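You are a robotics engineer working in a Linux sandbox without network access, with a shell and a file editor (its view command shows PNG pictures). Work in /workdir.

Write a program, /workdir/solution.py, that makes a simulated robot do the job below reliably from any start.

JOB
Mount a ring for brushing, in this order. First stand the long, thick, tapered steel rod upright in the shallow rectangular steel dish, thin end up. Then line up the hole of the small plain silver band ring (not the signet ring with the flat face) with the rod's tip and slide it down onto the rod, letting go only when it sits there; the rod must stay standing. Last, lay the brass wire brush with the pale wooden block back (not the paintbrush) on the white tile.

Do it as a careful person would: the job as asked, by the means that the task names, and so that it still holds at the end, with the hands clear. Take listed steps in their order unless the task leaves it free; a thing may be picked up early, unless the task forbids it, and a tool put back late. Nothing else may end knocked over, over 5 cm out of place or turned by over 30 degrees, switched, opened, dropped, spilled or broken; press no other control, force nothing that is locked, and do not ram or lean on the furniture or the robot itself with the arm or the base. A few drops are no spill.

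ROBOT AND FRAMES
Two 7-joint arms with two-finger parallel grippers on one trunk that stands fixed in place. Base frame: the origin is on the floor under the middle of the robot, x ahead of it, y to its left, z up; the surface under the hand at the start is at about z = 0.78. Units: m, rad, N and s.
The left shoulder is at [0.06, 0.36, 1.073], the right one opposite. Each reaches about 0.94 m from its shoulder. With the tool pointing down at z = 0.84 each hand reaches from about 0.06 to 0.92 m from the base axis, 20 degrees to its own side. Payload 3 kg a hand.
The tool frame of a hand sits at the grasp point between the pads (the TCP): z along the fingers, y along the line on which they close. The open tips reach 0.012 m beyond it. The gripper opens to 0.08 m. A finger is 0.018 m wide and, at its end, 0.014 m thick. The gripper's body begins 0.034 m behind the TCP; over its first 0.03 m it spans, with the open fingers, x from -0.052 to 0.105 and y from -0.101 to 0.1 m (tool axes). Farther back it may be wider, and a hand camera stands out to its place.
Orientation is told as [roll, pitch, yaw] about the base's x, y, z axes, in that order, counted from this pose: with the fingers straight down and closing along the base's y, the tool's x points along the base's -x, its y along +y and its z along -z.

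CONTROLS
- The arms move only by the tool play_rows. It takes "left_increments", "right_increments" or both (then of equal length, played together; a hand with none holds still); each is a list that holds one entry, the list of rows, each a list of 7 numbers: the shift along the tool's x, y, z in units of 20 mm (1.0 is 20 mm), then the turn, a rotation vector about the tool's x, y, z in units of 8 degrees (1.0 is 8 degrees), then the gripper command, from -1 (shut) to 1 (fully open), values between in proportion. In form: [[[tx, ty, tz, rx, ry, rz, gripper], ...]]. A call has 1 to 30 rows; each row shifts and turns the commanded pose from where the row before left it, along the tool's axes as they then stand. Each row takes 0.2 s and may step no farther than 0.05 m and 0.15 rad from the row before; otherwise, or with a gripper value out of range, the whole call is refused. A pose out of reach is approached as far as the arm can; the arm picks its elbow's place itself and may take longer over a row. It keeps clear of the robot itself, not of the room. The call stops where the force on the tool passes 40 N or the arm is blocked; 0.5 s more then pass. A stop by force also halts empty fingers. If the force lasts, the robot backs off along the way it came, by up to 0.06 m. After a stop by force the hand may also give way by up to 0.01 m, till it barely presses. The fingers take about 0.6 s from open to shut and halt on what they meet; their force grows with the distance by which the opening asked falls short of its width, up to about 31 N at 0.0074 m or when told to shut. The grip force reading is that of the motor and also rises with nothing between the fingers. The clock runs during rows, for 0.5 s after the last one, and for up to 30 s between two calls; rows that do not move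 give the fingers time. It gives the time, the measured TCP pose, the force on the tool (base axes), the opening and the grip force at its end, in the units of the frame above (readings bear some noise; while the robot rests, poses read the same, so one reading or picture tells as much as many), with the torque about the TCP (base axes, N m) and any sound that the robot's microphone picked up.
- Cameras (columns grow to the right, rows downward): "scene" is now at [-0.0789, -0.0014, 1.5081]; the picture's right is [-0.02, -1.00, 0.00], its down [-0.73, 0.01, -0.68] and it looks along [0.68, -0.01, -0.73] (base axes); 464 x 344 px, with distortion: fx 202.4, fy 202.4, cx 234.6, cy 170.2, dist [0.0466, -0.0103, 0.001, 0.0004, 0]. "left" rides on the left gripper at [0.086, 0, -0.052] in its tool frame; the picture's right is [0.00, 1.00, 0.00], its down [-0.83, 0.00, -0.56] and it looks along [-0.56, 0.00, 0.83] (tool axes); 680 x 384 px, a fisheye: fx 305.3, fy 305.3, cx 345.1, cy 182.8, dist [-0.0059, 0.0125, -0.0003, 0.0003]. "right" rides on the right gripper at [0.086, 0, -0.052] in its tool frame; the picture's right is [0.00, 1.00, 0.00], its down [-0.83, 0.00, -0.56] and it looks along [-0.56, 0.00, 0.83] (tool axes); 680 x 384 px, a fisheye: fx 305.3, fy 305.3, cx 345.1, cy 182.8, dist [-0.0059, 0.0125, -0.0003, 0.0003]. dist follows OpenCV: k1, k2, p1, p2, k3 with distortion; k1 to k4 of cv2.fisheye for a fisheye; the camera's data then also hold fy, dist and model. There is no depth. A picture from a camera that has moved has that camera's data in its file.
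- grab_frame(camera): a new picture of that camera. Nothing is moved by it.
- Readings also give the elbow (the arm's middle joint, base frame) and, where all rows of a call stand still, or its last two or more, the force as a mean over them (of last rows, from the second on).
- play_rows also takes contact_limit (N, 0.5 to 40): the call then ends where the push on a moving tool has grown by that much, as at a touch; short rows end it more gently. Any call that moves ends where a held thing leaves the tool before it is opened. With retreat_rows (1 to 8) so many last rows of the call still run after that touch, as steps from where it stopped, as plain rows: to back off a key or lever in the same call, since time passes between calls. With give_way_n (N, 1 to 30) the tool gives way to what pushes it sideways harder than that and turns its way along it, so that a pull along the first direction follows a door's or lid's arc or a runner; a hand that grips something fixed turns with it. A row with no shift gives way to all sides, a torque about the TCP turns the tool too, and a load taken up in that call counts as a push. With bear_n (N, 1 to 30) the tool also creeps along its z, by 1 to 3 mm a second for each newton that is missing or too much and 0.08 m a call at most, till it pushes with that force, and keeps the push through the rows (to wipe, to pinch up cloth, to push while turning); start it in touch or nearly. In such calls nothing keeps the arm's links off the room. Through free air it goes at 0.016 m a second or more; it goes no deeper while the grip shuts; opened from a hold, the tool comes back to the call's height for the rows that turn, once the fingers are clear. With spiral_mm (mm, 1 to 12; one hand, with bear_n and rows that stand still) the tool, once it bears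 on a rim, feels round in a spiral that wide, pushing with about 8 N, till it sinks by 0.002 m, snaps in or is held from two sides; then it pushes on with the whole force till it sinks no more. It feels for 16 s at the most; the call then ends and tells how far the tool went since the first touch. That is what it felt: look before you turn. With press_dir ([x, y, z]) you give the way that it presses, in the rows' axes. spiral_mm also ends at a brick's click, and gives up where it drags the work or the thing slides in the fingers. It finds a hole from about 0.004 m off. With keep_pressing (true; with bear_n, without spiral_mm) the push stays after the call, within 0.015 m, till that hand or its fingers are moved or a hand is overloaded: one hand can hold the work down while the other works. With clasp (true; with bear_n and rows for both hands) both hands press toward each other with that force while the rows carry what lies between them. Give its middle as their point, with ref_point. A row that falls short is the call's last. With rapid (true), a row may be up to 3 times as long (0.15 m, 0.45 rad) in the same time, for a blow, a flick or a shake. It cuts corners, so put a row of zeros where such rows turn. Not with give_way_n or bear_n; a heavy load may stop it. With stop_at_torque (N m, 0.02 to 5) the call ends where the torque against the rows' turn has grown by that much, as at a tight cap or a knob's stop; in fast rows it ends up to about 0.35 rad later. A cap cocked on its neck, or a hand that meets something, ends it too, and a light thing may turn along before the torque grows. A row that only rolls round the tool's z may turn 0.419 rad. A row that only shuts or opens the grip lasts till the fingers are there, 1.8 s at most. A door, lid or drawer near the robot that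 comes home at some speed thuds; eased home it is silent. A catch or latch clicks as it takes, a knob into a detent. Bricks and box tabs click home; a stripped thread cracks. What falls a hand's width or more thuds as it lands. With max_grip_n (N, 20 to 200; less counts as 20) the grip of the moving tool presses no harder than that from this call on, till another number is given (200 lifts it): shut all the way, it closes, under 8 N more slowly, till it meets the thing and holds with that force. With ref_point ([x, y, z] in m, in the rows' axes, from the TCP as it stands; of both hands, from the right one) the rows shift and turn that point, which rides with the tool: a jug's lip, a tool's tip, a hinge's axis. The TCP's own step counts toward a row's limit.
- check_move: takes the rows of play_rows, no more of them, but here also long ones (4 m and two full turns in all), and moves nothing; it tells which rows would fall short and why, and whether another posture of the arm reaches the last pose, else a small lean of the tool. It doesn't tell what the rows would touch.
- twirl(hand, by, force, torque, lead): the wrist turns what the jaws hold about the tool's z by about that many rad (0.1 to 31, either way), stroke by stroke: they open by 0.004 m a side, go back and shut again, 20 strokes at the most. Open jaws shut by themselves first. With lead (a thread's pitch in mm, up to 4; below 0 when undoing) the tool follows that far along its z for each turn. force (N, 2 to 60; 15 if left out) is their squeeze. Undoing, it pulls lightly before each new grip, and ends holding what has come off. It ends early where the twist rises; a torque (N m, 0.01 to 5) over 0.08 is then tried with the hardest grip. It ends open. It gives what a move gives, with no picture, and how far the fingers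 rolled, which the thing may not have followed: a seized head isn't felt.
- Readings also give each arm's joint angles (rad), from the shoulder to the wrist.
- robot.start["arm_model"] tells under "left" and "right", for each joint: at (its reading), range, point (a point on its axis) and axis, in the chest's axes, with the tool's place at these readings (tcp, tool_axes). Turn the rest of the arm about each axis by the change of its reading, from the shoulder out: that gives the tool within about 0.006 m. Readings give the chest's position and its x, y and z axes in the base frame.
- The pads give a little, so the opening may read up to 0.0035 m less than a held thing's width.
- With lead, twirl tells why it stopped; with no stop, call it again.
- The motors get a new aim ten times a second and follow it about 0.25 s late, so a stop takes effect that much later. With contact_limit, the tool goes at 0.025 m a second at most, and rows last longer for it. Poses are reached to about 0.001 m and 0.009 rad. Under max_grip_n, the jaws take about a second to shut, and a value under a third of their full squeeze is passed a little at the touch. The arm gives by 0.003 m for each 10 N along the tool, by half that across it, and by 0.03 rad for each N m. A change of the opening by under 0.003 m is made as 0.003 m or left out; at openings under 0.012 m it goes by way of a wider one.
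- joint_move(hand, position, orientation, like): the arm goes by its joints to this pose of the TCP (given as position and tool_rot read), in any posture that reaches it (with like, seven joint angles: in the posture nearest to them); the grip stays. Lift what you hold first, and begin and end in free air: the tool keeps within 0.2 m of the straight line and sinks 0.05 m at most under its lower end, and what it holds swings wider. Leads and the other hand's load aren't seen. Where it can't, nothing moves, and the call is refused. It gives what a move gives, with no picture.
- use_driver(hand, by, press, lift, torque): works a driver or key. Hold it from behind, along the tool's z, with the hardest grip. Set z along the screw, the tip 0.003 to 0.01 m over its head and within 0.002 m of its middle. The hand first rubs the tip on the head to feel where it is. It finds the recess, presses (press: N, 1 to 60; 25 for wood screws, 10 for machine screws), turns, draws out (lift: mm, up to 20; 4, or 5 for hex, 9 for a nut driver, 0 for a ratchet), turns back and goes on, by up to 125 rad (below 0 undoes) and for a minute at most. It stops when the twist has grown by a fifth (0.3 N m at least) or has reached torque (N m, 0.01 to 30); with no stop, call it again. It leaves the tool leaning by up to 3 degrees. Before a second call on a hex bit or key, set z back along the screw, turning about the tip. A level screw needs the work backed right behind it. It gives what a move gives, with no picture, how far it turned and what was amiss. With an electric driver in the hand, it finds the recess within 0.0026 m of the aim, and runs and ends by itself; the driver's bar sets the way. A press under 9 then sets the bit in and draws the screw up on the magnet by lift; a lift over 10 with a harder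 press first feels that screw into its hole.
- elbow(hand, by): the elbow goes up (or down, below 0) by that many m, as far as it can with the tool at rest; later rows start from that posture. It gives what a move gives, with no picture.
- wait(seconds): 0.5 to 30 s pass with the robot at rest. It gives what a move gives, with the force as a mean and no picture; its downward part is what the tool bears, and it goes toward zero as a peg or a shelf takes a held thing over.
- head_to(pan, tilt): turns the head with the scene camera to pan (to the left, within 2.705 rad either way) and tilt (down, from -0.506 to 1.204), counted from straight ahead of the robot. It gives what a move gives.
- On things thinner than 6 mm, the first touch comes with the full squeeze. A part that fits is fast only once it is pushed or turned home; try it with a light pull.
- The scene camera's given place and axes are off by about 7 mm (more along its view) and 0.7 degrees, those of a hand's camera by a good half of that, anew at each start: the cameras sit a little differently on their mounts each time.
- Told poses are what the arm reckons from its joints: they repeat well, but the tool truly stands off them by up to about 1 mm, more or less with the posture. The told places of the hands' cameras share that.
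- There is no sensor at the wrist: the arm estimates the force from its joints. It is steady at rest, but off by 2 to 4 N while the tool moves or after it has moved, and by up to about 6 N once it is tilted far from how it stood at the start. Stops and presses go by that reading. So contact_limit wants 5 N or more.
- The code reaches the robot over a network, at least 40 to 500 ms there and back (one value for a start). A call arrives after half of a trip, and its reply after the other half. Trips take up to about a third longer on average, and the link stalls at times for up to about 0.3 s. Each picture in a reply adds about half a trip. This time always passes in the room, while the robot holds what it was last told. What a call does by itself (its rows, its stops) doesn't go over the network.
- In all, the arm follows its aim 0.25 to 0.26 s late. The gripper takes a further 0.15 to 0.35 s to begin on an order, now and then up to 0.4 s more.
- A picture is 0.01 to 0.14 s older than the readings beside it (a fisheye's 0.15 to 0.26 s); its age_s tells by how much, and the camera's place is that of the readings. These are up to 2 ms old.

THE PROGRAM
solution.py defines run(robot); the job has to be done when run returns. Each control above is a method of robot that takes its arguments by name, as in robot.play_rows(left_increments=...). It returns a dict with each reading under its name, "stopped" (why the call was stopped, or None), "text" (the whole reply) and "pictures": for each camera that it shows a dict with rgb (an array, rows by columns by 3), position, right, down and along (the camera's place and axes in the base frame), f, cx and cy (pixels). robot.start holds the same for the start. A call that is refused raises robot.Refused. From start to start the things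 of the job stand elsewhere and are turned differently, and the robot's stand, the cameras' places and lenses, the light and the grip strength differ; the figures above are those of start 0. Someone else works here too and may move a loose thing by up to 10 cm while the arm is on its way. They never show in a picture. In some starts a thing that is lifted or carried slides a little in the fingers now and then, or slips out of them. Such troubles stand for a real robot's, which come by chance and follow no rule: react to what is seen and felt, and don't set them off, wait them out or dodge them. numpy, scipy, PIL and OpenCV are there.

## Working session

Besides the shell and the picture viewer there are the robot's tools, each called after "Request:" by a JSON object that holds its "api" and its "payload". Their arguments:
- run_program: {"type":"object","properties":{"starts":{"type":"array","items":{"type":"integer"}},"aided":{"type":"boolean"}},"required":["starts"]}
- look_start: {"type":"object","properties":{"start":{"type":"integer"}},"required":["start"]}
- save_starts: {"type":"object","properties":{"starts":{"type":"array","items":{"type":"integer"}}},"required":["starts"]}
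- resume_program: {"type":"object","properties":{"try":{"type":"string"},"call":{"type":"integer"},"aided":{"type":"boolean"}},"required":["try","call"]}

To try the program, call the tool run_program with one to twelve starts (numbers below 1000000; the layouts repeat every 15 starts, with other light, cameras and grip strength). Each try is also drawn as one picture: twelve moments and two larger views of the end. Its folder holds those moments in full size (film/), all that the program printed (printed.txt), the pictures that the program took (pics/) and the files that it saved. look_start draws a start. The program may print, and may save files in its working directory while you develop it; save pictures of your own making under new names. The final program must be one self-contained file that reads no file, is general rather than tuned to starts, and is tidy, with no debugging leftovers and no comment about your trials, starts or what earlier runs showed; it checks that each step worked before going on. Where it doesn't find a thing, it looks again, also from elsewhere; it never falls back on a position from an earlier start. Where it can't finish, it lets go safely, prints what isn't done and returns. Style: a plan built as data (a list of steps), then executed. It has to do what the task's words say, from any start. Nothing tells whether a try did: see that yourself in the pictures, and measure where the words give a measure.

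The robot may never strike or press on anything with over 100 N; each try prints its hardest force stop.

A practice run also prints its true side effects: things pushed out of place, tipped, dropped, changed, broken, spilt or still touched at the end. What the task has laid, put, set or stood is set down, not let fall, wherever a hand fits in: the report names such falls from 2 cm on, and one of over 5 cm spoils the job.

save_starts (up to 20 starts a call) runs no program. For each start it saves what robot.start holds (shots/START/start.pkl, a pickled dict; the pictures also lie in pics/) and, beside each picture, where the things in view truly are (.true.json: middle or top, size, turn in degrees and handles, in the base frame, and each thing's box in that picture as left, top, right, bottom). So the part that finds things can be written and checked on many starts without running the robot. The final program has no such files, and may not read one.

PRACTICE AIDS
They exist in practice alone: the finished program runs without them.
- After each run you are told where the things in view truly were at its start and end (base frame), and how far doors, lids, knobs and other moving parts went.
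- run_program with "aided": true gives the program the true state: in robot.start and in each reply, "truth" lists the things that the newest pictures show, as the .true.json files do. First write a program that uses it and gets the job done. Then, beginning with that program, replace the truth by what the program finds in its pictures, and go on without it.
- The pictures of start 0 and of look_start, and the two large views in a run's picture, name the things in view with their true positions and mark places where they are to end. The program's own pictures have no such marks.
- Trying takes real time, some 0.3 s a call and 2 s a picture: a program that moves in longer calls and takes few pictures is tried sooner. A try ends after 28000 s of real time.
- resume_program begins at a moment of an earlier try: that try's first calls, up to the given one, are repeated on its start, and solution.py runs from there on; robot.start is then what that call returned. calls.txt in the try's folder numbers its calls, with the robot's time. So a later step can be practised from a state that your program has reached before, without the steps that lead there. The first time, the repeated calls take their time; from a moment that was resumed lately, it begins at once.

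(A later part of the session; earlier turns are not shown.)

View /workdir/pics/m1.png

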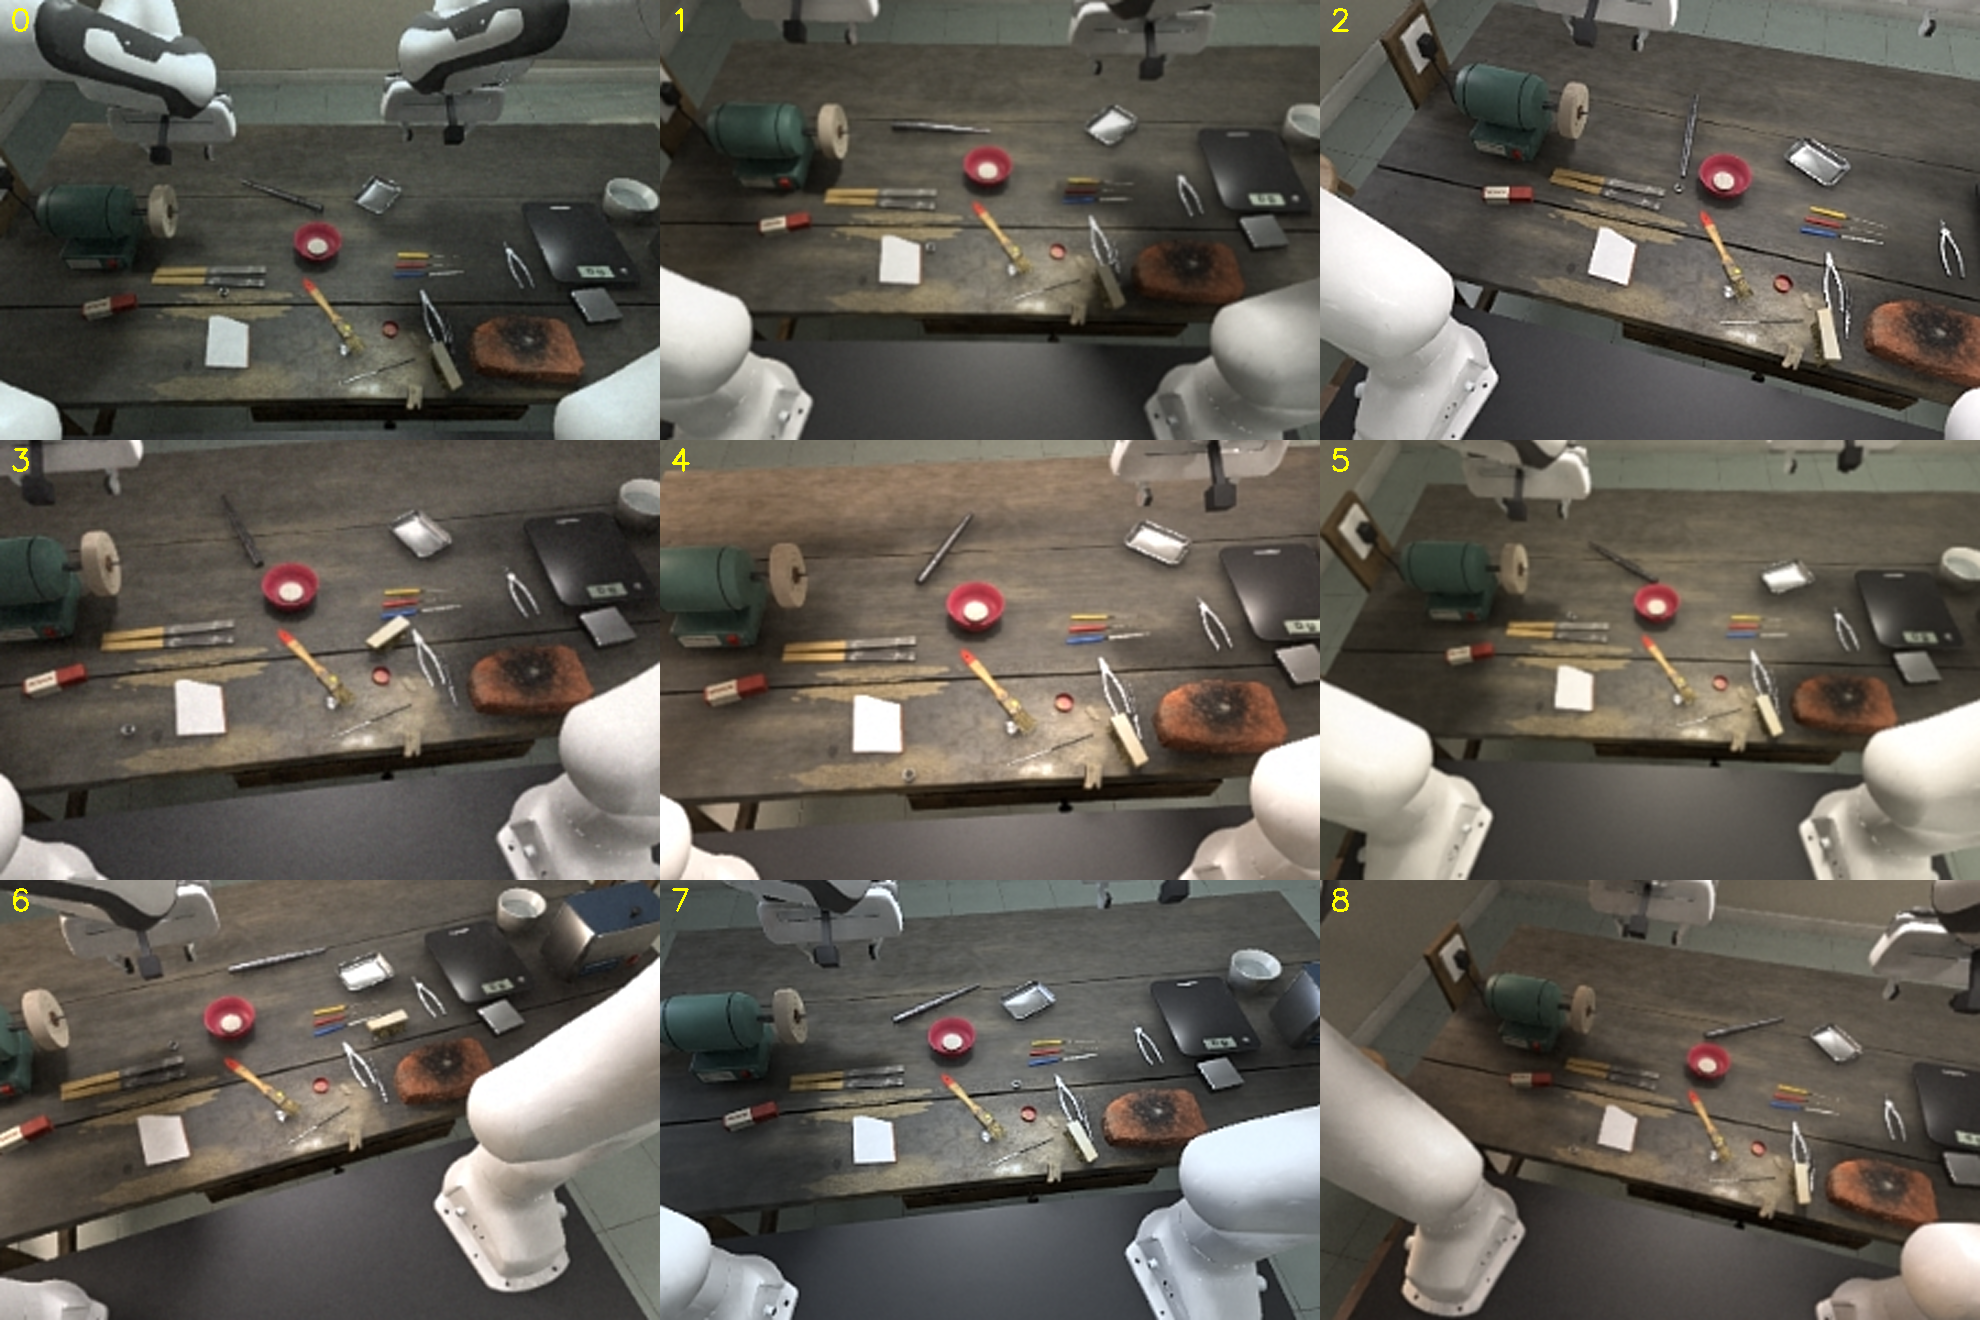

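View /workdir/pics/m2.png

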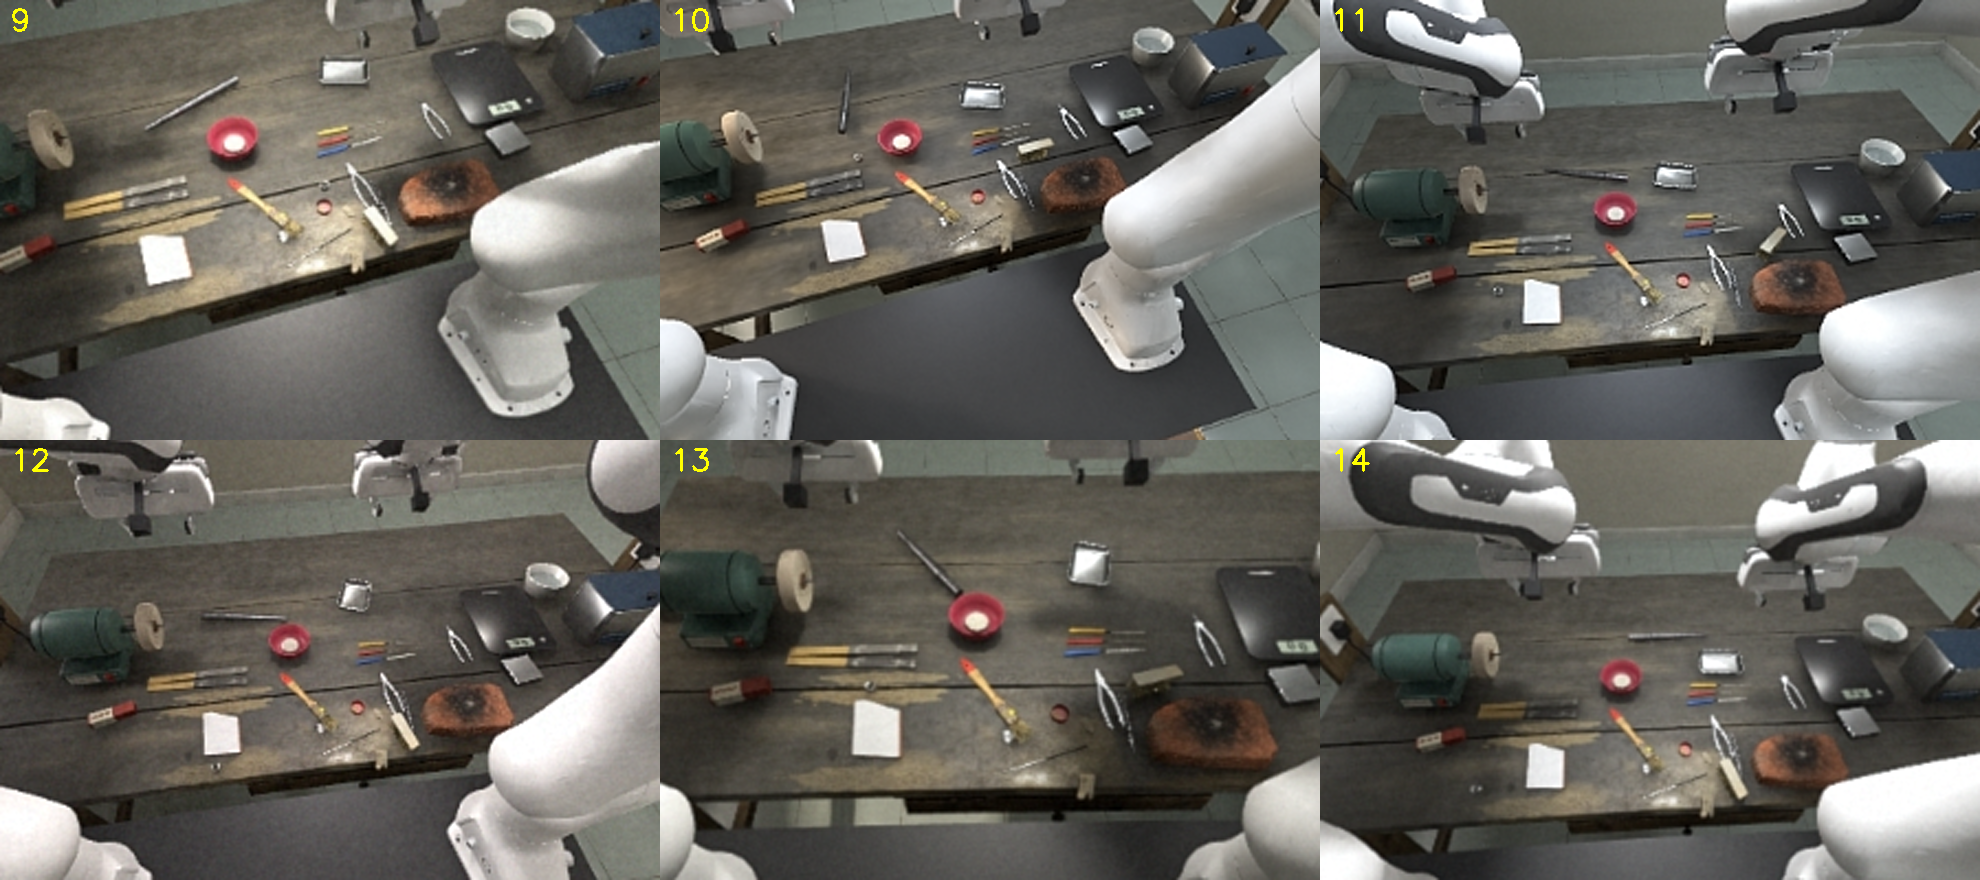

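```bash
mkdir -p /workdir/dev; cd /workdir; cat > dev/base.py <<'E'
import numpy as np, cv2, time, pickle
from scipy.spatial.transform import Rotation as Rot
R0 = np.diag([-1.0, 1.0, -1.0])
def rpy_to_R(rpy): return Rot.from_euler('xyz', rpy).as_matrix() @ R0
def R_to_rpy(R): return Rot.from_matrix(R @ R0.T).as_euler('xyz')
def Rz(a): return Rot.from_euler('z', a).as_matrix()
def Ry(a): return Rot.from_euler('y', a).as_matrix()
def Rx(a): return Rot.from_euler('x', a).as_matrix()
CAM = np.array([0.086, 0, -0.052])
class Bot:
    def __init__(s, robot):
        s.r = robot; s.last = robot.start; s.grip = {'left': 1.0, 'right': 1.0}; s.log=[]
    def pose(s, h): return np.array(s.last[h + '_position']), rpy_to_R(s.last[h + '_tool_rot'])
    def rows(s, h, p, R, g, step=0.04, turn=0.13):
        p0, Ra = s.pose(h)
        rv = Rot.from_matrix(Ra.T @ R).as_rotvec()
        n = int(max(1, np.ceil(np.linalg.norm(p - p0) / step), np.ceil(np.linalg.norm(rv) / turn)))
        out = []
        for i in range(n):
            Ri = Ra @ Rot.from_rotvec(rv * i / n).as_matrix()
            out.append([*map(float, Ri.T @ (p - p0) / n / 0.02), *map(float, rv / n / np.radians(8)), float(g)])
        return out
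    def move(s, h, p, R, g=None, step=0.04, turn=0.13, **kw):
        if g is not None: s.grip[h] = g
        rows = s.rows(h, np.array(p), R, s.grip[h], step, turn)
        for i in range(0, len(rows), 30):
            t=time.time()
            s.last = s.r.play_rows(**{h + '_increments': [rows[i:i + 30]]}, **kw)
            print('move', h, np.round(p,4), '->', s.last[h+'_position'], s.last[h+'_tool_rot'], s.last['stopped'], list(s.last.get('pictures',{})), 'F',s.last[h+'_contact_force'], 'w', s.last[h+'_gripper_width'], s.last['clock'])
        return s.last
    def jmove(s, h, p, R, **kw):
        s.last = s.r.joint_move(hand=h, position=[float(v) for v in p], orientation=[float(v) for v in R_to_rpy(R)], **kw)
        print('jmove', h, np.round(p,4), '->', s.last[h+'_position'], s.last[h+'_tool_rot'], s.last['stopped'], s.last[h+'_joint angles'], s.last['clock'])
        return s.last
def truth(rep, name):
    t = rep['truth']
    if isinstance(t, dict): t = t['things']
    for x in t:
        if x['name'] == name: return x
def down_view(target, h, yaw=0.0, tilt=0.0):
    "tool pose that puts the camera h from target, looking along vertical tilted by tilt"
    R = Rz(yaw) @ Ry(np.radians(34.3) - tilt) @ R0
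    along = R @ np.array([-0.564, 0, 0.826])
    return np.array(target) - h * along - R @ CAM, R
E
cat dev/base.py > solution.py; cat >> solution.py <<'E'
def run(robot):
    b = Bot(robot)
    print(robot.start['truth'])
    b.jmove('left', [0.40, 0.50, 1.15], R0)
    rod = truth(robot.start, 'ring mandrel'); ring = truth(robot.start, 'plain band ring')
    c = np.array(rod['centre']); a = np.radians(rod['yaw']); u = np.array([np.cos(a), np.sin(a), 0])
    yaw = a + np.pi/2
    r = b.move('right', *down_view(c, 0.2, yaw))
    print(r['text']); print(r.keys())
    b.move('right', *down_view(c, 0.135, yaw))
    b.move('right', *down_view(c - 0.09*u, 0.125, yaw))
    b.move('right', *down_view(c + 0.09*u, 0.16, yaw))
    b.move('right', *down_view(ring['centre'], 0.25, 0.5))
    b.move('right', *down_view(ring['centre'], 0.125, 0.5))
    b.move('right', *down_view(ring['centre'], 0.125, 0.5, 0.6))
    b.move('right', *down_view([0.28,-0.05,0.79], 0.25, 0.5, 0))
    b.move('right', *down_view([0.28,-0.05,0.79], 0.13, 0.5, 0))
    b.move('right', *down_view([0.26,-0.22,0.79], 0.2, 0.5, 0))
    b.move('right', *down_view([0.664,-0.157,0.79], 0.16, 0, 0))
    r = robot.grab_frame(camera='right'); print(r['text'], r.keys())
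E
```

```text
(no output)
```

Request:
{"api": "run_program", "payload": {"starts": [0], "aided": true}}

```text
start 0: the program ran to its end; ended at 23 s after 13 calls; force stops 1, the hardest at 40 N; side effects: polisher mop was changed; picture: runs/002_start0/film.png
truly, at the start (base frame, m): ring mandrel middle [0.669, 0.069, 0.789], turned -118.0 degrees; done dish top [0.664, -0.157, 0.784], turned 144.0 degrees; plain band ring middle [0.401, 0.166, 0.786], turned 73.0 degrees; brass wire brush middle [0.241, -0.224, 0.798], turned -165.0 degrees; white tile top [0.295, 0.143, 0.786], turned -94.0 degrees; polishing mop middle [0.52, 0.283, 0.888], turned to -0.0 degrees (shut 0.0, open 360.0); bench polisher middle [0.52, 0.42, 0.859], turned -90.0 degrees; fine emery stick middle [0.454, 0.199, 0.783], turned -89.0 degrees; square needle file middle [0.489, -0.254, 0.783], turned -92.0 degrees; coarse emery stick middle [0.428, 0.199, 0.783], turned -93.0 degrees; steel dish middle [0.664, -0.157, 0.789], turned 144.0 degrees; round needle file middle [0.467, -0.246, 0.783], turned -89.0 degrees; polisher switch middle [0.456, 0.385, 0.809], turned to 13.0 degrees (shut 13.0, open -13.0); flat needle file middle [0.445, -0.238, 0.783], turned -86.0 degrees; rouge bar middle [0.37, 0.37, 0.791], turned -75.0 degrees; pink plastic bowl middle [0.505, -0.015, 0.8], turned -90.0 degrees
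truly, at the end (base frame, m): ring mandrel middle [0.669, 0.069, 0.789], turned -118.0 degrees; done dish top [0.664, -0.157, 0.784], turned 144.0 degrees; plain band ring middle [0.401, 0.166, 0.786], turned 73.0 degrees; brass wire brush middle [0.241, -0.224, 0.798], turned -165.0 degrees; white tile top [0.295, 0.143, 0.786], turned -94.0 degrees; steel dish middle [0.664, -0.157, 0.789], turned 144.0 degrees; square needle file middle [0.489, -0.254, 0.783], turned -92.0 degrees; pink plastic bowl middle [0.505, -0.015, 0.8], turned -90.0 degrees; borax cake middle [0.505, -0.015, 0.794], turned -90.0 degrees; round needle file middle [0.467, -0.246, 0.783], turned -89.0 degrees; flat needle file middle [0.445, -0.238, 0.783], turned -86.0 degrees; bench polisher middle [0.52, 0.42, 0.859], turned -90.0 degrees; round-nose pliers handle middle [0.464, -0.411, 0.783], turned to 0.0 degrees (shut 0.0, open 28.0); polishing mop middle [0.52, 0.283, 0.888], turned to 15.2 degrees (shut 0.0, open 360.0); polisher switch middle [0.456, 0.385, 0.809], turned to 13.0 degrees (shut 13.0, open -13.0); bench polisher plug middle [0.62, 0.637, 0.885], turned 0.0 degrees
truly, parts that move: polishing mop turns from 0 (shut) to 360 (open) degrees: -0 at the start, -0 to 15.4 on the way, 15.2 at the end; polisher switch turns from 13 (shut) to -13 (open) degrees: 13 at the start, 13 to 13 on the way, 13 at the end; round-nose pliers handle turns from 0 (shut) to 28 (open) degrees: 0 at the start, 0 to 0 on the way, 0 at the end; flat-nose pliers handle turns from 0 (shut) to 28 (open) degrees: 0 at the start, 0 to 0 on the way, 0 at the end; catch drawer slides from 0 (shut) to 270 (open) mm: 0 at the start, 0 to 0 on the way, 0 at the end; tweezers arm turns from 0 (shut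) to 4 (open) degrees: 0 at the start, 0 to 0 on the way, 0 at the end
t: [0.13, 0.03, -0.22]
right_gripper_width: 0.08
right_grip_force: 0.0
right_joint angles: [0.368, 1.274, 0.204, 0.445, 0.234, 1.761, 0.908]
right_elbow: [0.358, -0.227, 1.088]
right hand out of reach, approached as far as the arm can: row 9 (row 9: the arm is stretched; short by 0.032 m and 0.07 rad)
right joints allow a turn about the tool's z of: [1.222, -4.538]
chest position: [0.0, 0.0002, 1.0729]
chest axes: [[1.0, 0.0, -0.0001], [0.0, 1.0, 0.0], [0.0001, 0.0, 1.0]]
head pan, tilt: [-0.016, 0.822]
dict_keys(['stopped', 'text', 'clock', 'left_position', 'left_tool_rot', 'left_contact_force', 'left_moment', 'left_gripper_width', 'left_grip_force', 'left_joint angles', 'left_elbow', 'right_position', 'right_tool_rot', 'right_contact_force', 'right_moment', 'right_gripper_width', 'right_grip_force', 'right_joint angles', 'right_elbow', 'right hand out of reach, approached as far as the arm can', "right joints allow a turn about the tool's z of", 'chest position', 'chest axes', 'head pan, tilt', 'truth', 'pictures'])
move right [0.7058 0.0494 0.8326] -> [0.6931, 0.0231, 0.9057] [0.012, 0.541, -0.443] None [] F [0.6, -0.7, 1.2] w 0.08 5.4
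move right [0.7481 0.1289 0.8226] -> [0.693, 0.0244, 0.9039] [0.014, 0.541, -0.443] None [] F [0.6, 0.1, 1.5] w 0.08 6.3
move right [ 0.6635 -0.03    0.8576] -> [0.6634, -0.0291, 0.8574] [0.005, 0.602, -0.482] None [] F [1.0, 2.0, 0.8] w 0.08 7.8
move right [0.4375 0.186  0.9446] -> [0.4377, 0.1861, 0.9435] [0.0, 0.595, 0.497] None [] F [1.1, -0.8, 0.6] w 0.08 10.4
move right [0.4376 0.186  0.8196] -> [0.4376, 0.1852, 0.8334] [-0.002, 0.604, 0.501] stopped in row 4 (right hand): the force on the tool passed its limit at 40 N (the readings are from after the stop); the commanded pose is now the measured one [] F [1.0, -0.4, 0.0] w 0.08 12.1
move right [0.4145 0.1734 0.8373] -> [0.4155, 0.1729, 0.8381] [0.006, 0.0, 0.494] None [] F [1.1, 0.0, -0.5] w 0.08 13.8
move right [ 0.3165 -0.03    0.9486] -> [0.3156, -0.0299, 0.9489] [0.0, 0.597, 0.501] None [] F [2.0, -0.3, -1.4] w 0.08 15.9
move right [ 0.3166 -0.03    0.8286] -> [0.3171, -0.0302, 0.8282] [-0.004, 0.602, 0.501] None [] F [0.5, -1.8, -0.2] w 0.08 17.4
move right [ 0.2966 -0.2     0.8986] -> [0.2952, -0.1999, 0.8983] [0.0, 0.598, 0.501] None [] F [2.5, 0.4, 0.2] w 0.08 19.2
move right [ 0.7057 -0.157   0.8586] -> [0.7061, -0.1581, 0.8604] [-0.003, 0.597, -0.002] None [] F [0.7, 0.0, 0.9] w 0.08 22.3
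taken dict_keys(['stopped', 'text', 'taken', 'truth', 'pictures'])
```

View /workdir/runs/002_start0/film.png

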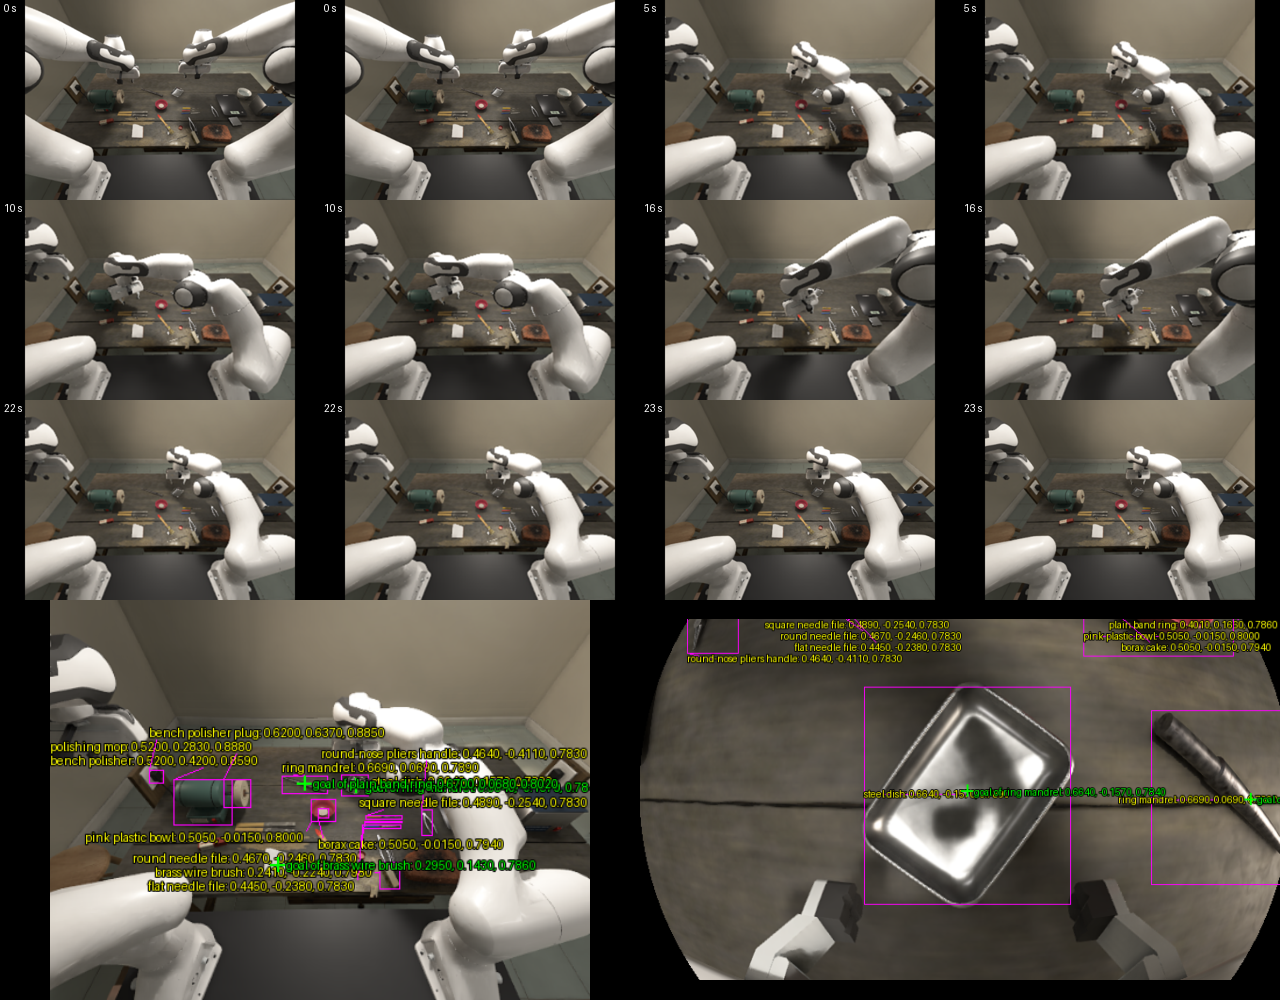

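```bash
cd /workdir; ls -R runs/002_start0; cat runs/002_start0/calls.txt | cut -c1-200
```

```text
runs/002_start0:
calls.txt
film
film.png
pics
printed.txt
solution.py

runs/002_start0/film:
00_0s.png
01_0s.png
02_5s.png
03_5s.png
04_10s.png
05_10s.png
06_16s.png
07_16s.png
08_22s.png
09_22s.png
10_23s.png
11_23s.png

runs/002_start0/pics:
000_left.json
000_left.png
000_right.json
000_right.png
000_scene.json
000_scene.png
017_right.json
017_right.png
1 1.8 s joint_move
2 4.5 s play_rows
3 5.4 s play_rows
4 6.3 s play_rows
5 7.8 s play_rows
6 10.4 s play_rows
7 12.1 s play_rows
8 13.8 s play_rows
9 15.9 s play_rows
10 17.4 s play_rows
11 19.2 s play_rows
12 22.3 s play_rows
13 22.5 s grab_frame
```

```bash
cd /workdir; cat dev/base.py > solution.py; cat >> solution.py <<'E'
def run(robot):
    b = Bot(robot)
    rod = truth(robot.start, 'ring mandrel'); ring = truth(robot.start, 'plain band ring')
    def g(c):
        r = robot.grab_frame(camera=c); print('grab', c); return r
    c = np.array(rod['centre']); a = np.radians(rod['yaw']); u = np.array([np.cos(a), np.sin(a), 0])
    yaw = a + np.pi/2
    b.jmove('right', [0.40, -0.50, 1.15], R0)
    b.move('left', *down_view(c, 0.2, yaw)); g('left')
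    b.move('left', *down_view(c, 0.135, yaw)); g('left')
    b.move('left', *down_view(c + 0.07*u, 0.135, yaw)); g('left')
    b.move('left', *down_view(c - 0.07*u, 0.135, yaw)); g('left')
    b.move('left', *down_view(c, 0.3, yaw))
    b.move('left', *down_view(ring['centre'], 0.25, -1.5)); g('left')
    b.move('left', *down_view(ring['centre'], 0.125, -1.5)); g('left')
    b.move('left', *down_view(ring['centre'], 0.125, -1.5, 0.6)); g('left')
    b.move('left', [0.4,0.2,1.0], R0)
    b.move('left', [0.4,0.35,1.1], R0)
    b.move('right', *down_view([0.28,-0.05,0.79], 0.25, 0.5, 0)); g('right')
    b.move('right', *down_view([0.28,-0.05,0.79], 0.13, 0.5, 0)); g('right')
    b.move('right', *down_view([0.26,-0.22,0.79], 0.2, 0.5, 0)); g('right')
    b.move('right', [0.5,-0.12,1.05], R0)
    # left camera looks at right hand from the side
    R = Rz(-np.pi/2) @ Ry(-np.radians(55.7)) @ R0
    b.move('left', np.array([0.48,0.25,1.12]) - R @ CAM, R); g('left')
    b.move('right', [0.5,-0.12,1.05], Rz(np.pi/2) @ R0); g('left')
    b.move('right', [0.5,-0.12,1.05], Rz(np.pi/2) @ R0, g=-1); 
    b.move('right', [0.5,-0.12,1.05], R0, g=-1); g('left'); g('right')
E
```

```text
(no output)
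```

Request:
{"api": "run_program", "payload": {"starts": [0], "aided": true}}

```text
start 0: the program ran to its end; ended at 43 s after 33 calls; force stops 0; side effects: none; picture: runs/003_start0/film.png
truly, at the start (base frame, m): ring mandrel middle [0.669, 0.069, 0.789], turned -118.0 degrees; done dish top [0.664, -0.157, 0.784], turned 144.0 degrees; plain band ring middle [0.401, 0.166, 0.786], turned 73.0 degrees; brass wire brush middle [0.241, -0.224, 0.798], turned -165.0 degrees; white tile top [0.295, 0.143, 0.786], turned -94.0 degrees; polishing mop middle [0.52, 0.283, 0.888], turned to -0.0 degrees (shut 0.0, open 360.0); bench polisher middle [0.52, 0.42, 0.859], turned -90.0 degrees; fine emery stick middle [0.454, 0.199, 0.783], turned -89.0 degrees; square needle file middle [0.489, -0.254, 0.783], turned -92.0 degrees; coarse emery stick middle [0.428, 0.199, 0.783], turned -93.0 degrees; steel dish middle [0.664, -0.157, 0.789], turned 144.0 degrees; round needle file middle [0.467, -0.246, 0.783], turned -89.0 degrees; polisher switch middle [0.456, 0.385, 0.809], turned to 13.0 degrees (shut 13.0, open -13.0); flat needle file middle [0.445, -0.238, 0.783], turned -86.0 degrees; rouge bar middle [0.37, 0.37, 0.791], turned -75.0 degrees; pink plastic bowl middle [0.505, -0.015, 0.8], turned -90.0 degrees
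truly, at the end (base frame, m): ring mandrel middle [0.669, 0.069, 0.789], turned -118.0 degrees; done dish top [0.664, -0.157, 0.784], turned 144.0 degrees; plain band ring middle [0.506, 0.348, 0.786], turned 47.0 degrees; brass wire brush middle [0.241, -0.224, 0.798], turned -165.0 degrees; white tile top [0.295, 0.143, 0.786], turned -94.0 degrees; pink plastic bowl middle [0.505, -0.015, 0.8], turned -90.0 degrees; borax cake middle [0.505, -0.015, 0.794], turned -90.0 degrees; round needle file middle [0.467, -0.246, 0.783], turned -89.0 degrees; square needle file middle [0.489, -0.254, 0.783], turned -92.0 degrees; flat needle file middle [0.445, -0.238, 0.783], turned -86.0 degrees; polishing mop middle [0.52, 0.283, 0.888], turned to 0.0 degrees (shut 0.0, open 360.0); steel dish middle [0.664, -0.157, 0.789], turned 144.0 degrees; paintbrush middle [0.357, -0.038, 0.784], turned -147.0 degrees; flat-nose pliers handle middle [0.35, -0.217, 0.783], turned to 0.0 degrees (shut 0.0, open 28.0); red bottle cap middle [0.32, -0.145, 0.786], turned -90.0 degrees; flat-nose pliers middle [0.35, -0.228, 0.784], turned 9.0 degrees
truly, parts that move: polishing mop turns from 0 (shut) to 360 (open) degrees: -0 at the start, -0 to -0 on the way, 0 at the end; polisher switch turns from 13 (shut) to -13 (open) degrees: 13 at the start, 13 to 13 on the way, 13 at the end; scale tare button slides from 0 (shut) to 2 (open) mm: -0 at the start, -0 to -0 on the way, -0 at the end; catch drawer slides from 0 (shut) to 270 (open) mm: 0 at the start, 0 to 0 on the way, 0 at the end; round-nose pliers handle turns from 0 (shut) to 28 (open) degrees: 0 at the start, 0 to 0 on the way, 0 at the end; bath lid turns from 0 (shut) to 105 (open) degrees: -0 at the start, -0 to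 -0 on the way, -0 at the end; flat-nose pliers handle turns from 0 (shut) to 28 (open) degrees: 0 at the start, 0 to 0 on the way, 0 at the end; tweezers arm turns from 0 (shut) to 4 (open) degrees: 0 at the start, 0 to 0 on the way, 0 at the end
jmove right [ 0.4  -0.5   1.15] -> [0.3995, -0.5003, 1.1497] [-0.002, -0.004, 0.0] None [-0.333, -0.611, -0.047, 2.45, -0.03, 1.297, -0.365] 1.9
move left [0.7058 0.0494 0.8976] -> [0.6867, 0.0726, 0.9111] [0.018, 0.524, -0.419] None [] F [0.7, 0.0, -1.3] w 0.08 4.4
grab left
move left [0.7058 0.0494 0.8326] -> [0.6864, 0.0723, 0.9084] [0.018, 0.525, -0.419] None [] F [0.8, 0.4, -1.0] w 0.08 5.6
grab left
move left [ 0.6729 -0.0124  0.8326] -> [0.6844, 0.07, 0.9054] [0.017, 0.529, -0.428] None [] F [0.8, 0.7, -1.2] w 0.08 6.8
grab left
move left [0.7387 0.1112 0.8326] -> [0.6855, 0.072, 0.9024] [0.017, 0.526, -0.427] None [] F [0.4, 0.4, -1.1] w 0.08 8.0
grab left
move left [0.7057 0.0495 0.9976] -> [0.6845, 0.0723, 0.9052] [0.017, 0.527, -0.427] None [] F [0.5, 0.3, -1.0] w 0.08 9.2
move left [0.4039 0.1245 0.9446] -> [0.4039, 0.1246, 0.9453] [0.004, 0.601, -1.503] None [] F [-0.4, -0.3, 0.0] w 0.08 12.3
grab left
move left [0.4039 0.1244 0.8196] -> [0.4041, 0.1244, 0.8193] [-0.005, 0.602, -1.499] None [] F [0.3, -0.3, -0.9] w 0.08 14.1
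grab left
move left [0.4021 0.1506 0.8373] -> [0.4012, 0.1508, 0.8378] [-0.002, -0.005, -1.501] None [] F [0.2, 0.1, -1.2] w 0.08 16.1
grab left
move left [0.4 0.2 1. ] -> [0.4004, 0.2002, 0.9995] [-0.005, -0.002, 0.009] None [] F [0.4, 0.7, -0.1] w 0.08 19.4
move left [0.4  0.35 1.1 ] -> [0.4006, 0.3492, 1.1005] [0.002, 0.002, -0.004] None [] F [-0.3, 0.1, -0.4] w 0.08 21.1
move right [ 0.3165 -0.03    0.9486] -> [0.3168, -0.029, 0.9487] [0.0, 0.595, 0.501] None [] F [1.2, 0.3, 0.7] w 0.08 24.6
grab right
move right [ 0.3166 -0.03    0.8286] -> [0.3173, -0.0305, 0.8284] [-0.003, 0.605, 0.499] None [] F [0.6, -0.9, 1.0] w 0.08 26.3
grab right
move right [ 0.2966 -0.2     0.8986] -> [0.2957, -0.2003, 0.8987] [0.007, 0.592, 0.501] None [] F [1.7, -0.5, -1.0] w 0.08 28.3
grab right
move right [ 0.5  -0.12  1.05] -> [0.5013, -0.1194, 1.0492] [-0.01, 0.006, -0.001] None [] F [0.7, 0.9, 0.0] w 0.08 30.7
move left [0.48   0.1586 1.1617] -> [0.4799, 0.1583, 1.1621] [0.01, -0.976, -1.578] None [] F [-0.9, 2.1, 1.5] w 0.08 34.2
grab left
move right [ 0.5  -0.12  1.05] -> [0.5005, -0.1197, 1.05] [-0.004, -0.002, 1.572] None [] F [-0.2, -0.8, -0.7] w 0.08 37.8
grab left
move right [ 0.5  -0.12  1.05] -> [0.4996, -0.1199, 1.0501] [-0.004, -0.002, 1.569] None [] F [0.7, -0.6, -1.3] w 0.0 39.4
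move right [ 0.5  -0.12  1.05] -> [0.5001, -0.1201, 1.0503] [-0.002, 0.004, -0.004] None [] F [-0.2, -1.1, -0.8] w 0.0 42.7
grab left
grab right
```

```bash
cd /workdir; ls runs/003_start0/pics; cat > dev/mont.py <<'E'
import cv2,sys,numpy as np
out=sys.argv[1]; cols=int(sys.argv[2]); sc=float(sys.argv[3])
ims=[]
for f in sys.argv[4:]:
    a=cv2.imread(f); a=cv2.resize(a,None,fx=sc,fy=sc,interpolation=cv2.INTER_CUBIC if sc>1 else cv2.INTER_AREA)
    cv2.putText(a,f.split('/')[-1],(5,15),0,0.5,(0,255,255),1); ims.append(a)
H=max(a.shape[0] for a in ims); W=max(a.shape[1] for a in ims)
ims=[cv2.copyMakeBorder(a,0,H-a.shape[0],0,W-a.shape[1],0) for a in ims]
while len(ims)%cols: ims.append(np.zeros_like(ims[0]))
cv2.imwrite(out,np.vstack([np.hstack(ims[i:i+cols]) for i in range(0,len(ims),cols)]))
E
python3 dev/mont.py pics/m.png 3 0.95 $(ls runs/003_start0/pics/*.png | grep -v 000_)
```

```text
000_left.json
000_left.png
000_right.json
000_right.png
000_scene.json
000_scene.png
003_left.json
003_left.png
006_left.json
006_left.png
008_left.json
008_left.png
010_left.json
010_left.png
014_left.json
014_left.png
016_left.json
016_left.png
018_left.json
018_left.png
024_right.json
024_right.png
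026_right.json
026_right.png
028_right.json
028_right.png
032_left.json
032_left.png
035_left.json
035_left.png
038_left.json
038_left.png
040_right.json
040_right.png
```

View /workdir/pics/m.png

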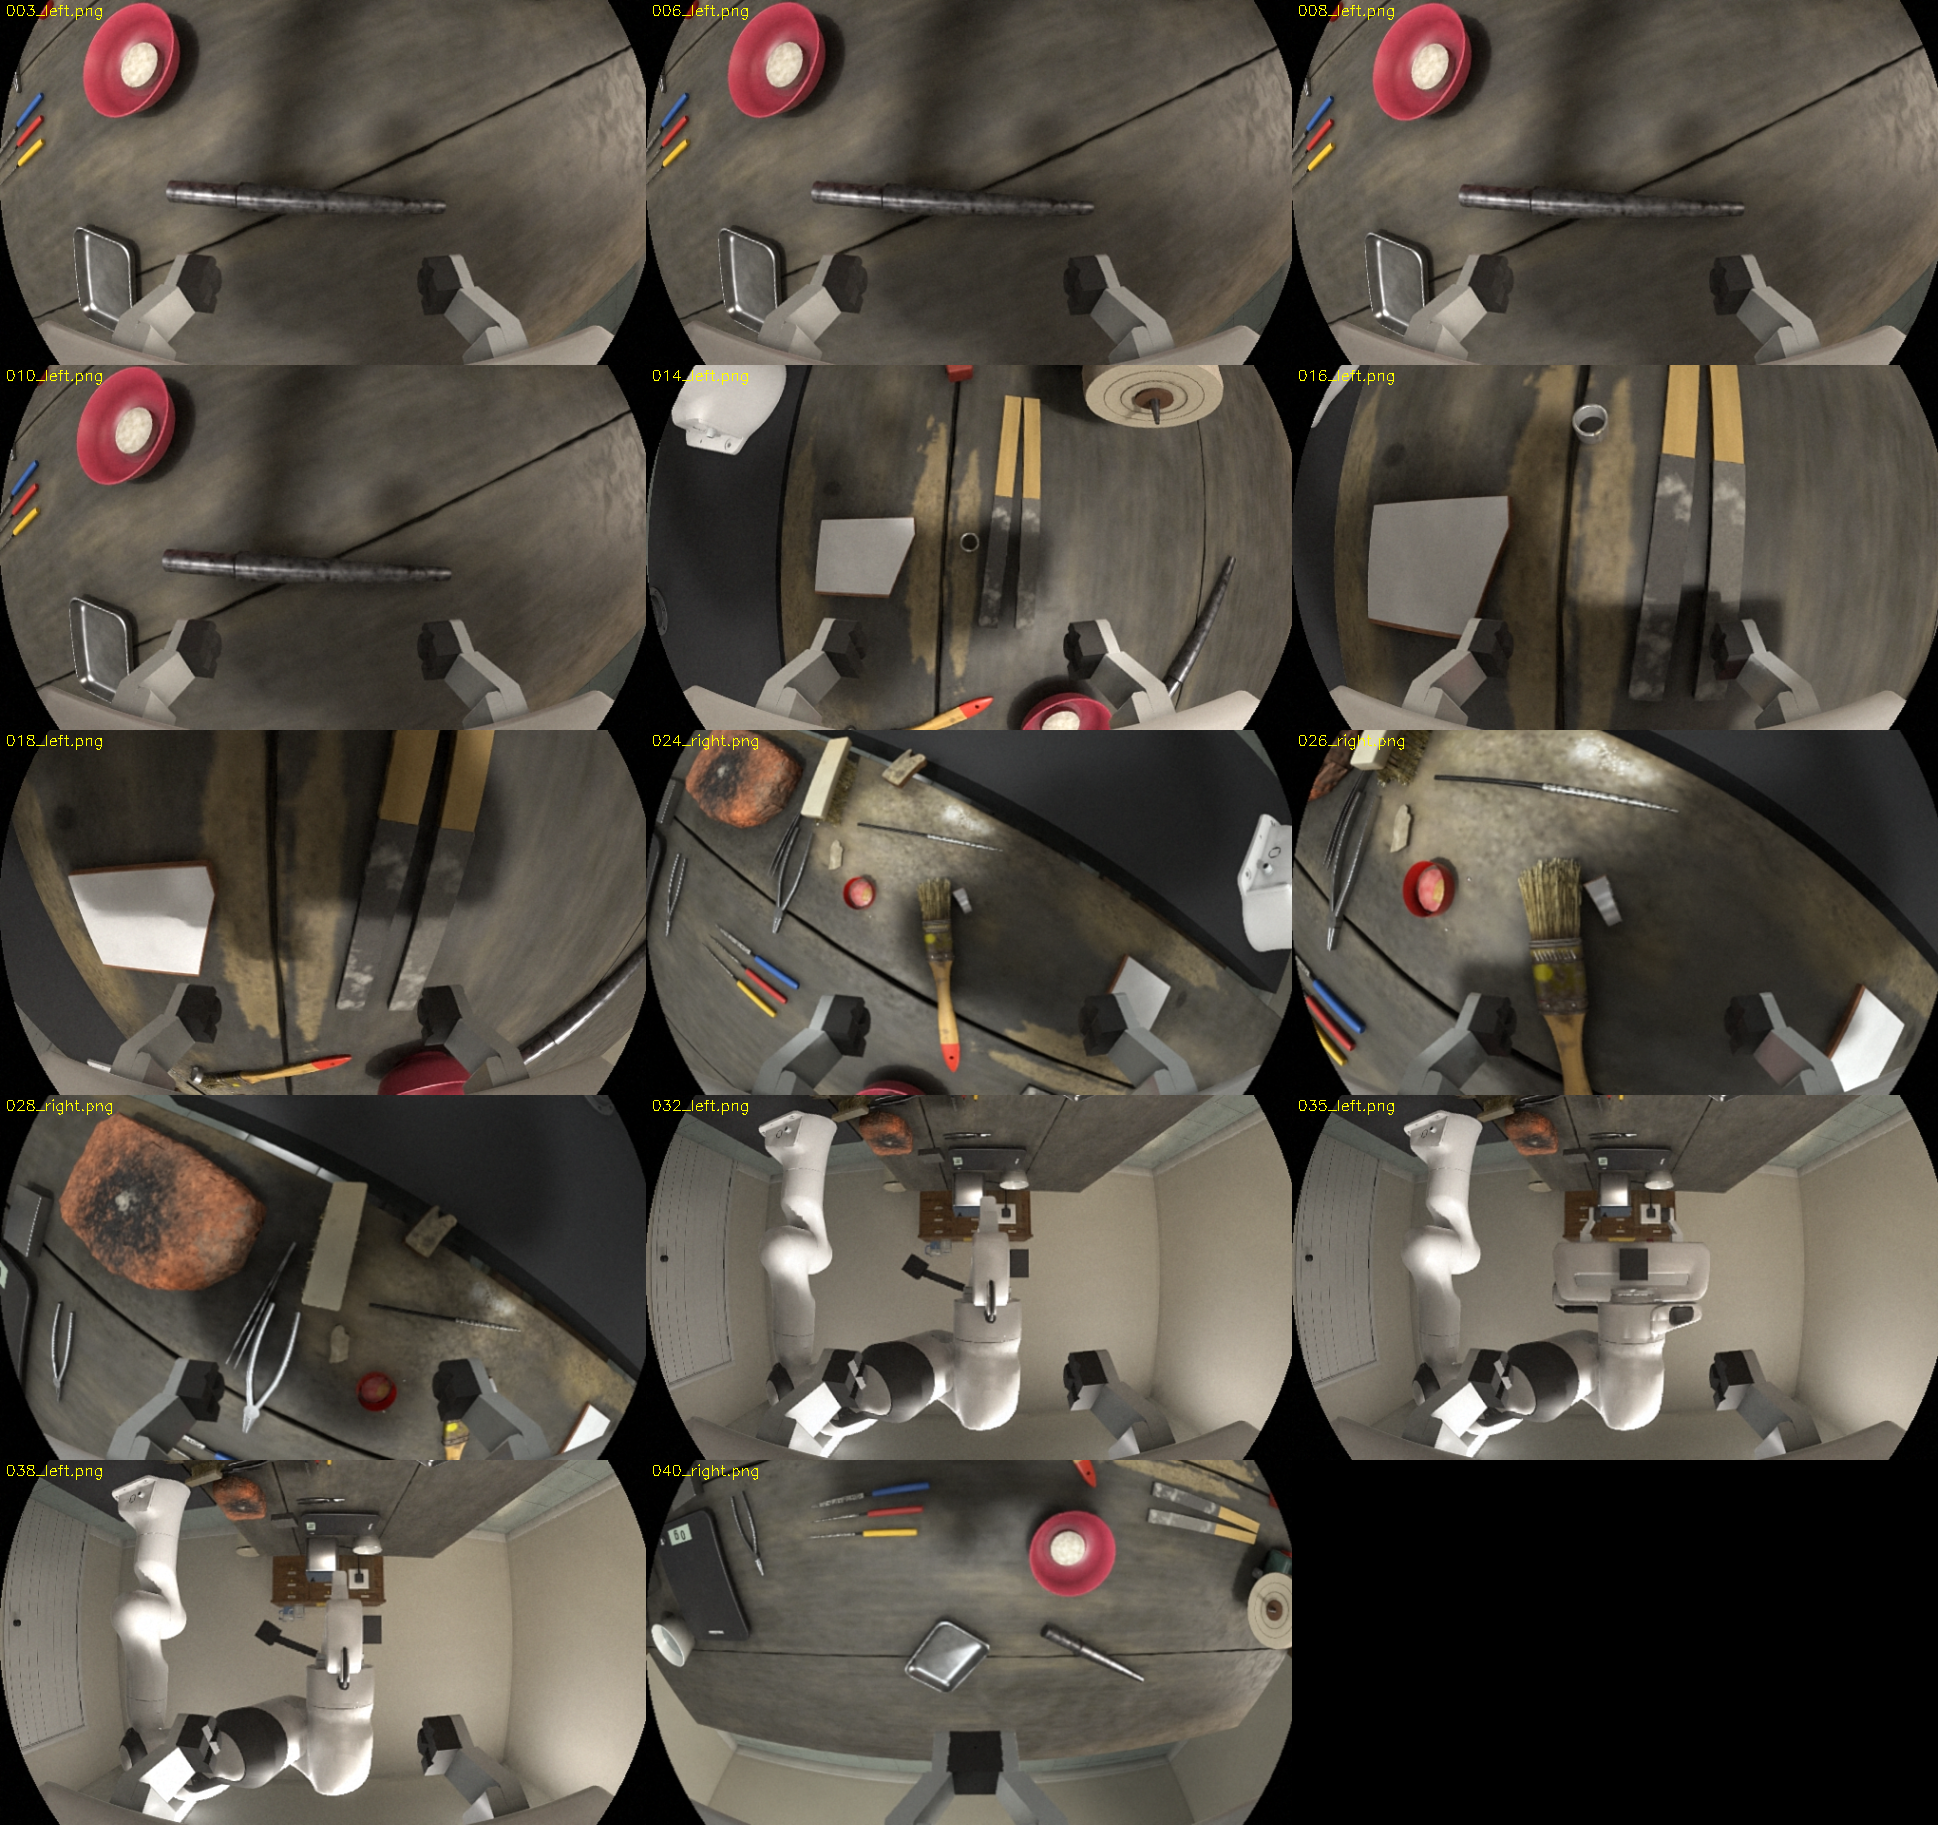

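```bash
cd /workdir; python3 -c "
import cv2,numpy as np
p='runs/003_start0/pics/'
def c(f,x0,y0,x1,y1,s): return cv2.resize(cv2.imread(p+f)[y0:y1,x0:x1],None,fx=s,fy=s,interpolation=cv2.INTER_CUBIC)
a=c('010_left.png',160,180,490,240,5)
b=np.hstack([c('016_left.png',280,25,350,95,6),c('014_left.png',305,150,375,220,6),c('026_right.png',290,140,360,210,6)])
d=np.hstack([c('032_left.png',250,90,430,280,4),c('035_left.png',265,90,445,280,4)])
W=1650
cv2.imwrite('pics/m.png',np.vstack([cv2.copyMakeBorder(x,0,0,0,W-x.shape[1],0) for x in (a,b,d)]))
"; cat runs/003_start0/calls.txt | head -20
cat dev/base.py > solution.py; cat >> solution.py <<'E'
def run(robot):
    b = Bot(robot)
    ring = truth(robot.start, 'plain band ring')
    def g(c):
        r = robot.grab_frame(camera=c); print('grab', c, truth(r,'plain band ring')); return r
    b.jmove('right', [0.40, -0.50, 1.15], R0)
    b.move('left', *down_view(ring['centre'], 0.25, -1.5)); g('left')
    for h in (0.22,0.19,0.16,0.14,0.125):
        b.move('left', *down_view(ring['centre'], h, -1.5)); g('left')
    robot.wait(seconds=2); g('left')
    b.move('left', *down_view(ring['centre'], 0.125, -1.5, 0.6)); g('left')
    b.move('left', *down_view(ring['centre'], 0.3, -1.5, 0.0)); g('left')
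    robot.wait(seconds=2); g('left')
E
```

```text
1 1.9 s joint_move
2 4.4 s play_rows
3 4.6 s grab_frame
4 5.6 s play_rows
5 5.8 s grab_frame
6 6.8 s play_rows
7 7.0 s grab_frame
8 8.0 s play_rows
9 8.2 s grab_frame
10 9.2 s play_rows
11 12.3 s play_rows
12 12.5 s grab_frame
13 14.1 s play_rows
14 14.3 s grab_frame
15 16.1 s play_rows
16 16.2 s grab_frame
17 19.4 s play_rows
18 21.1 s play_rows
19 24.6 s play_rows
20 24.8 s grab_frame
```

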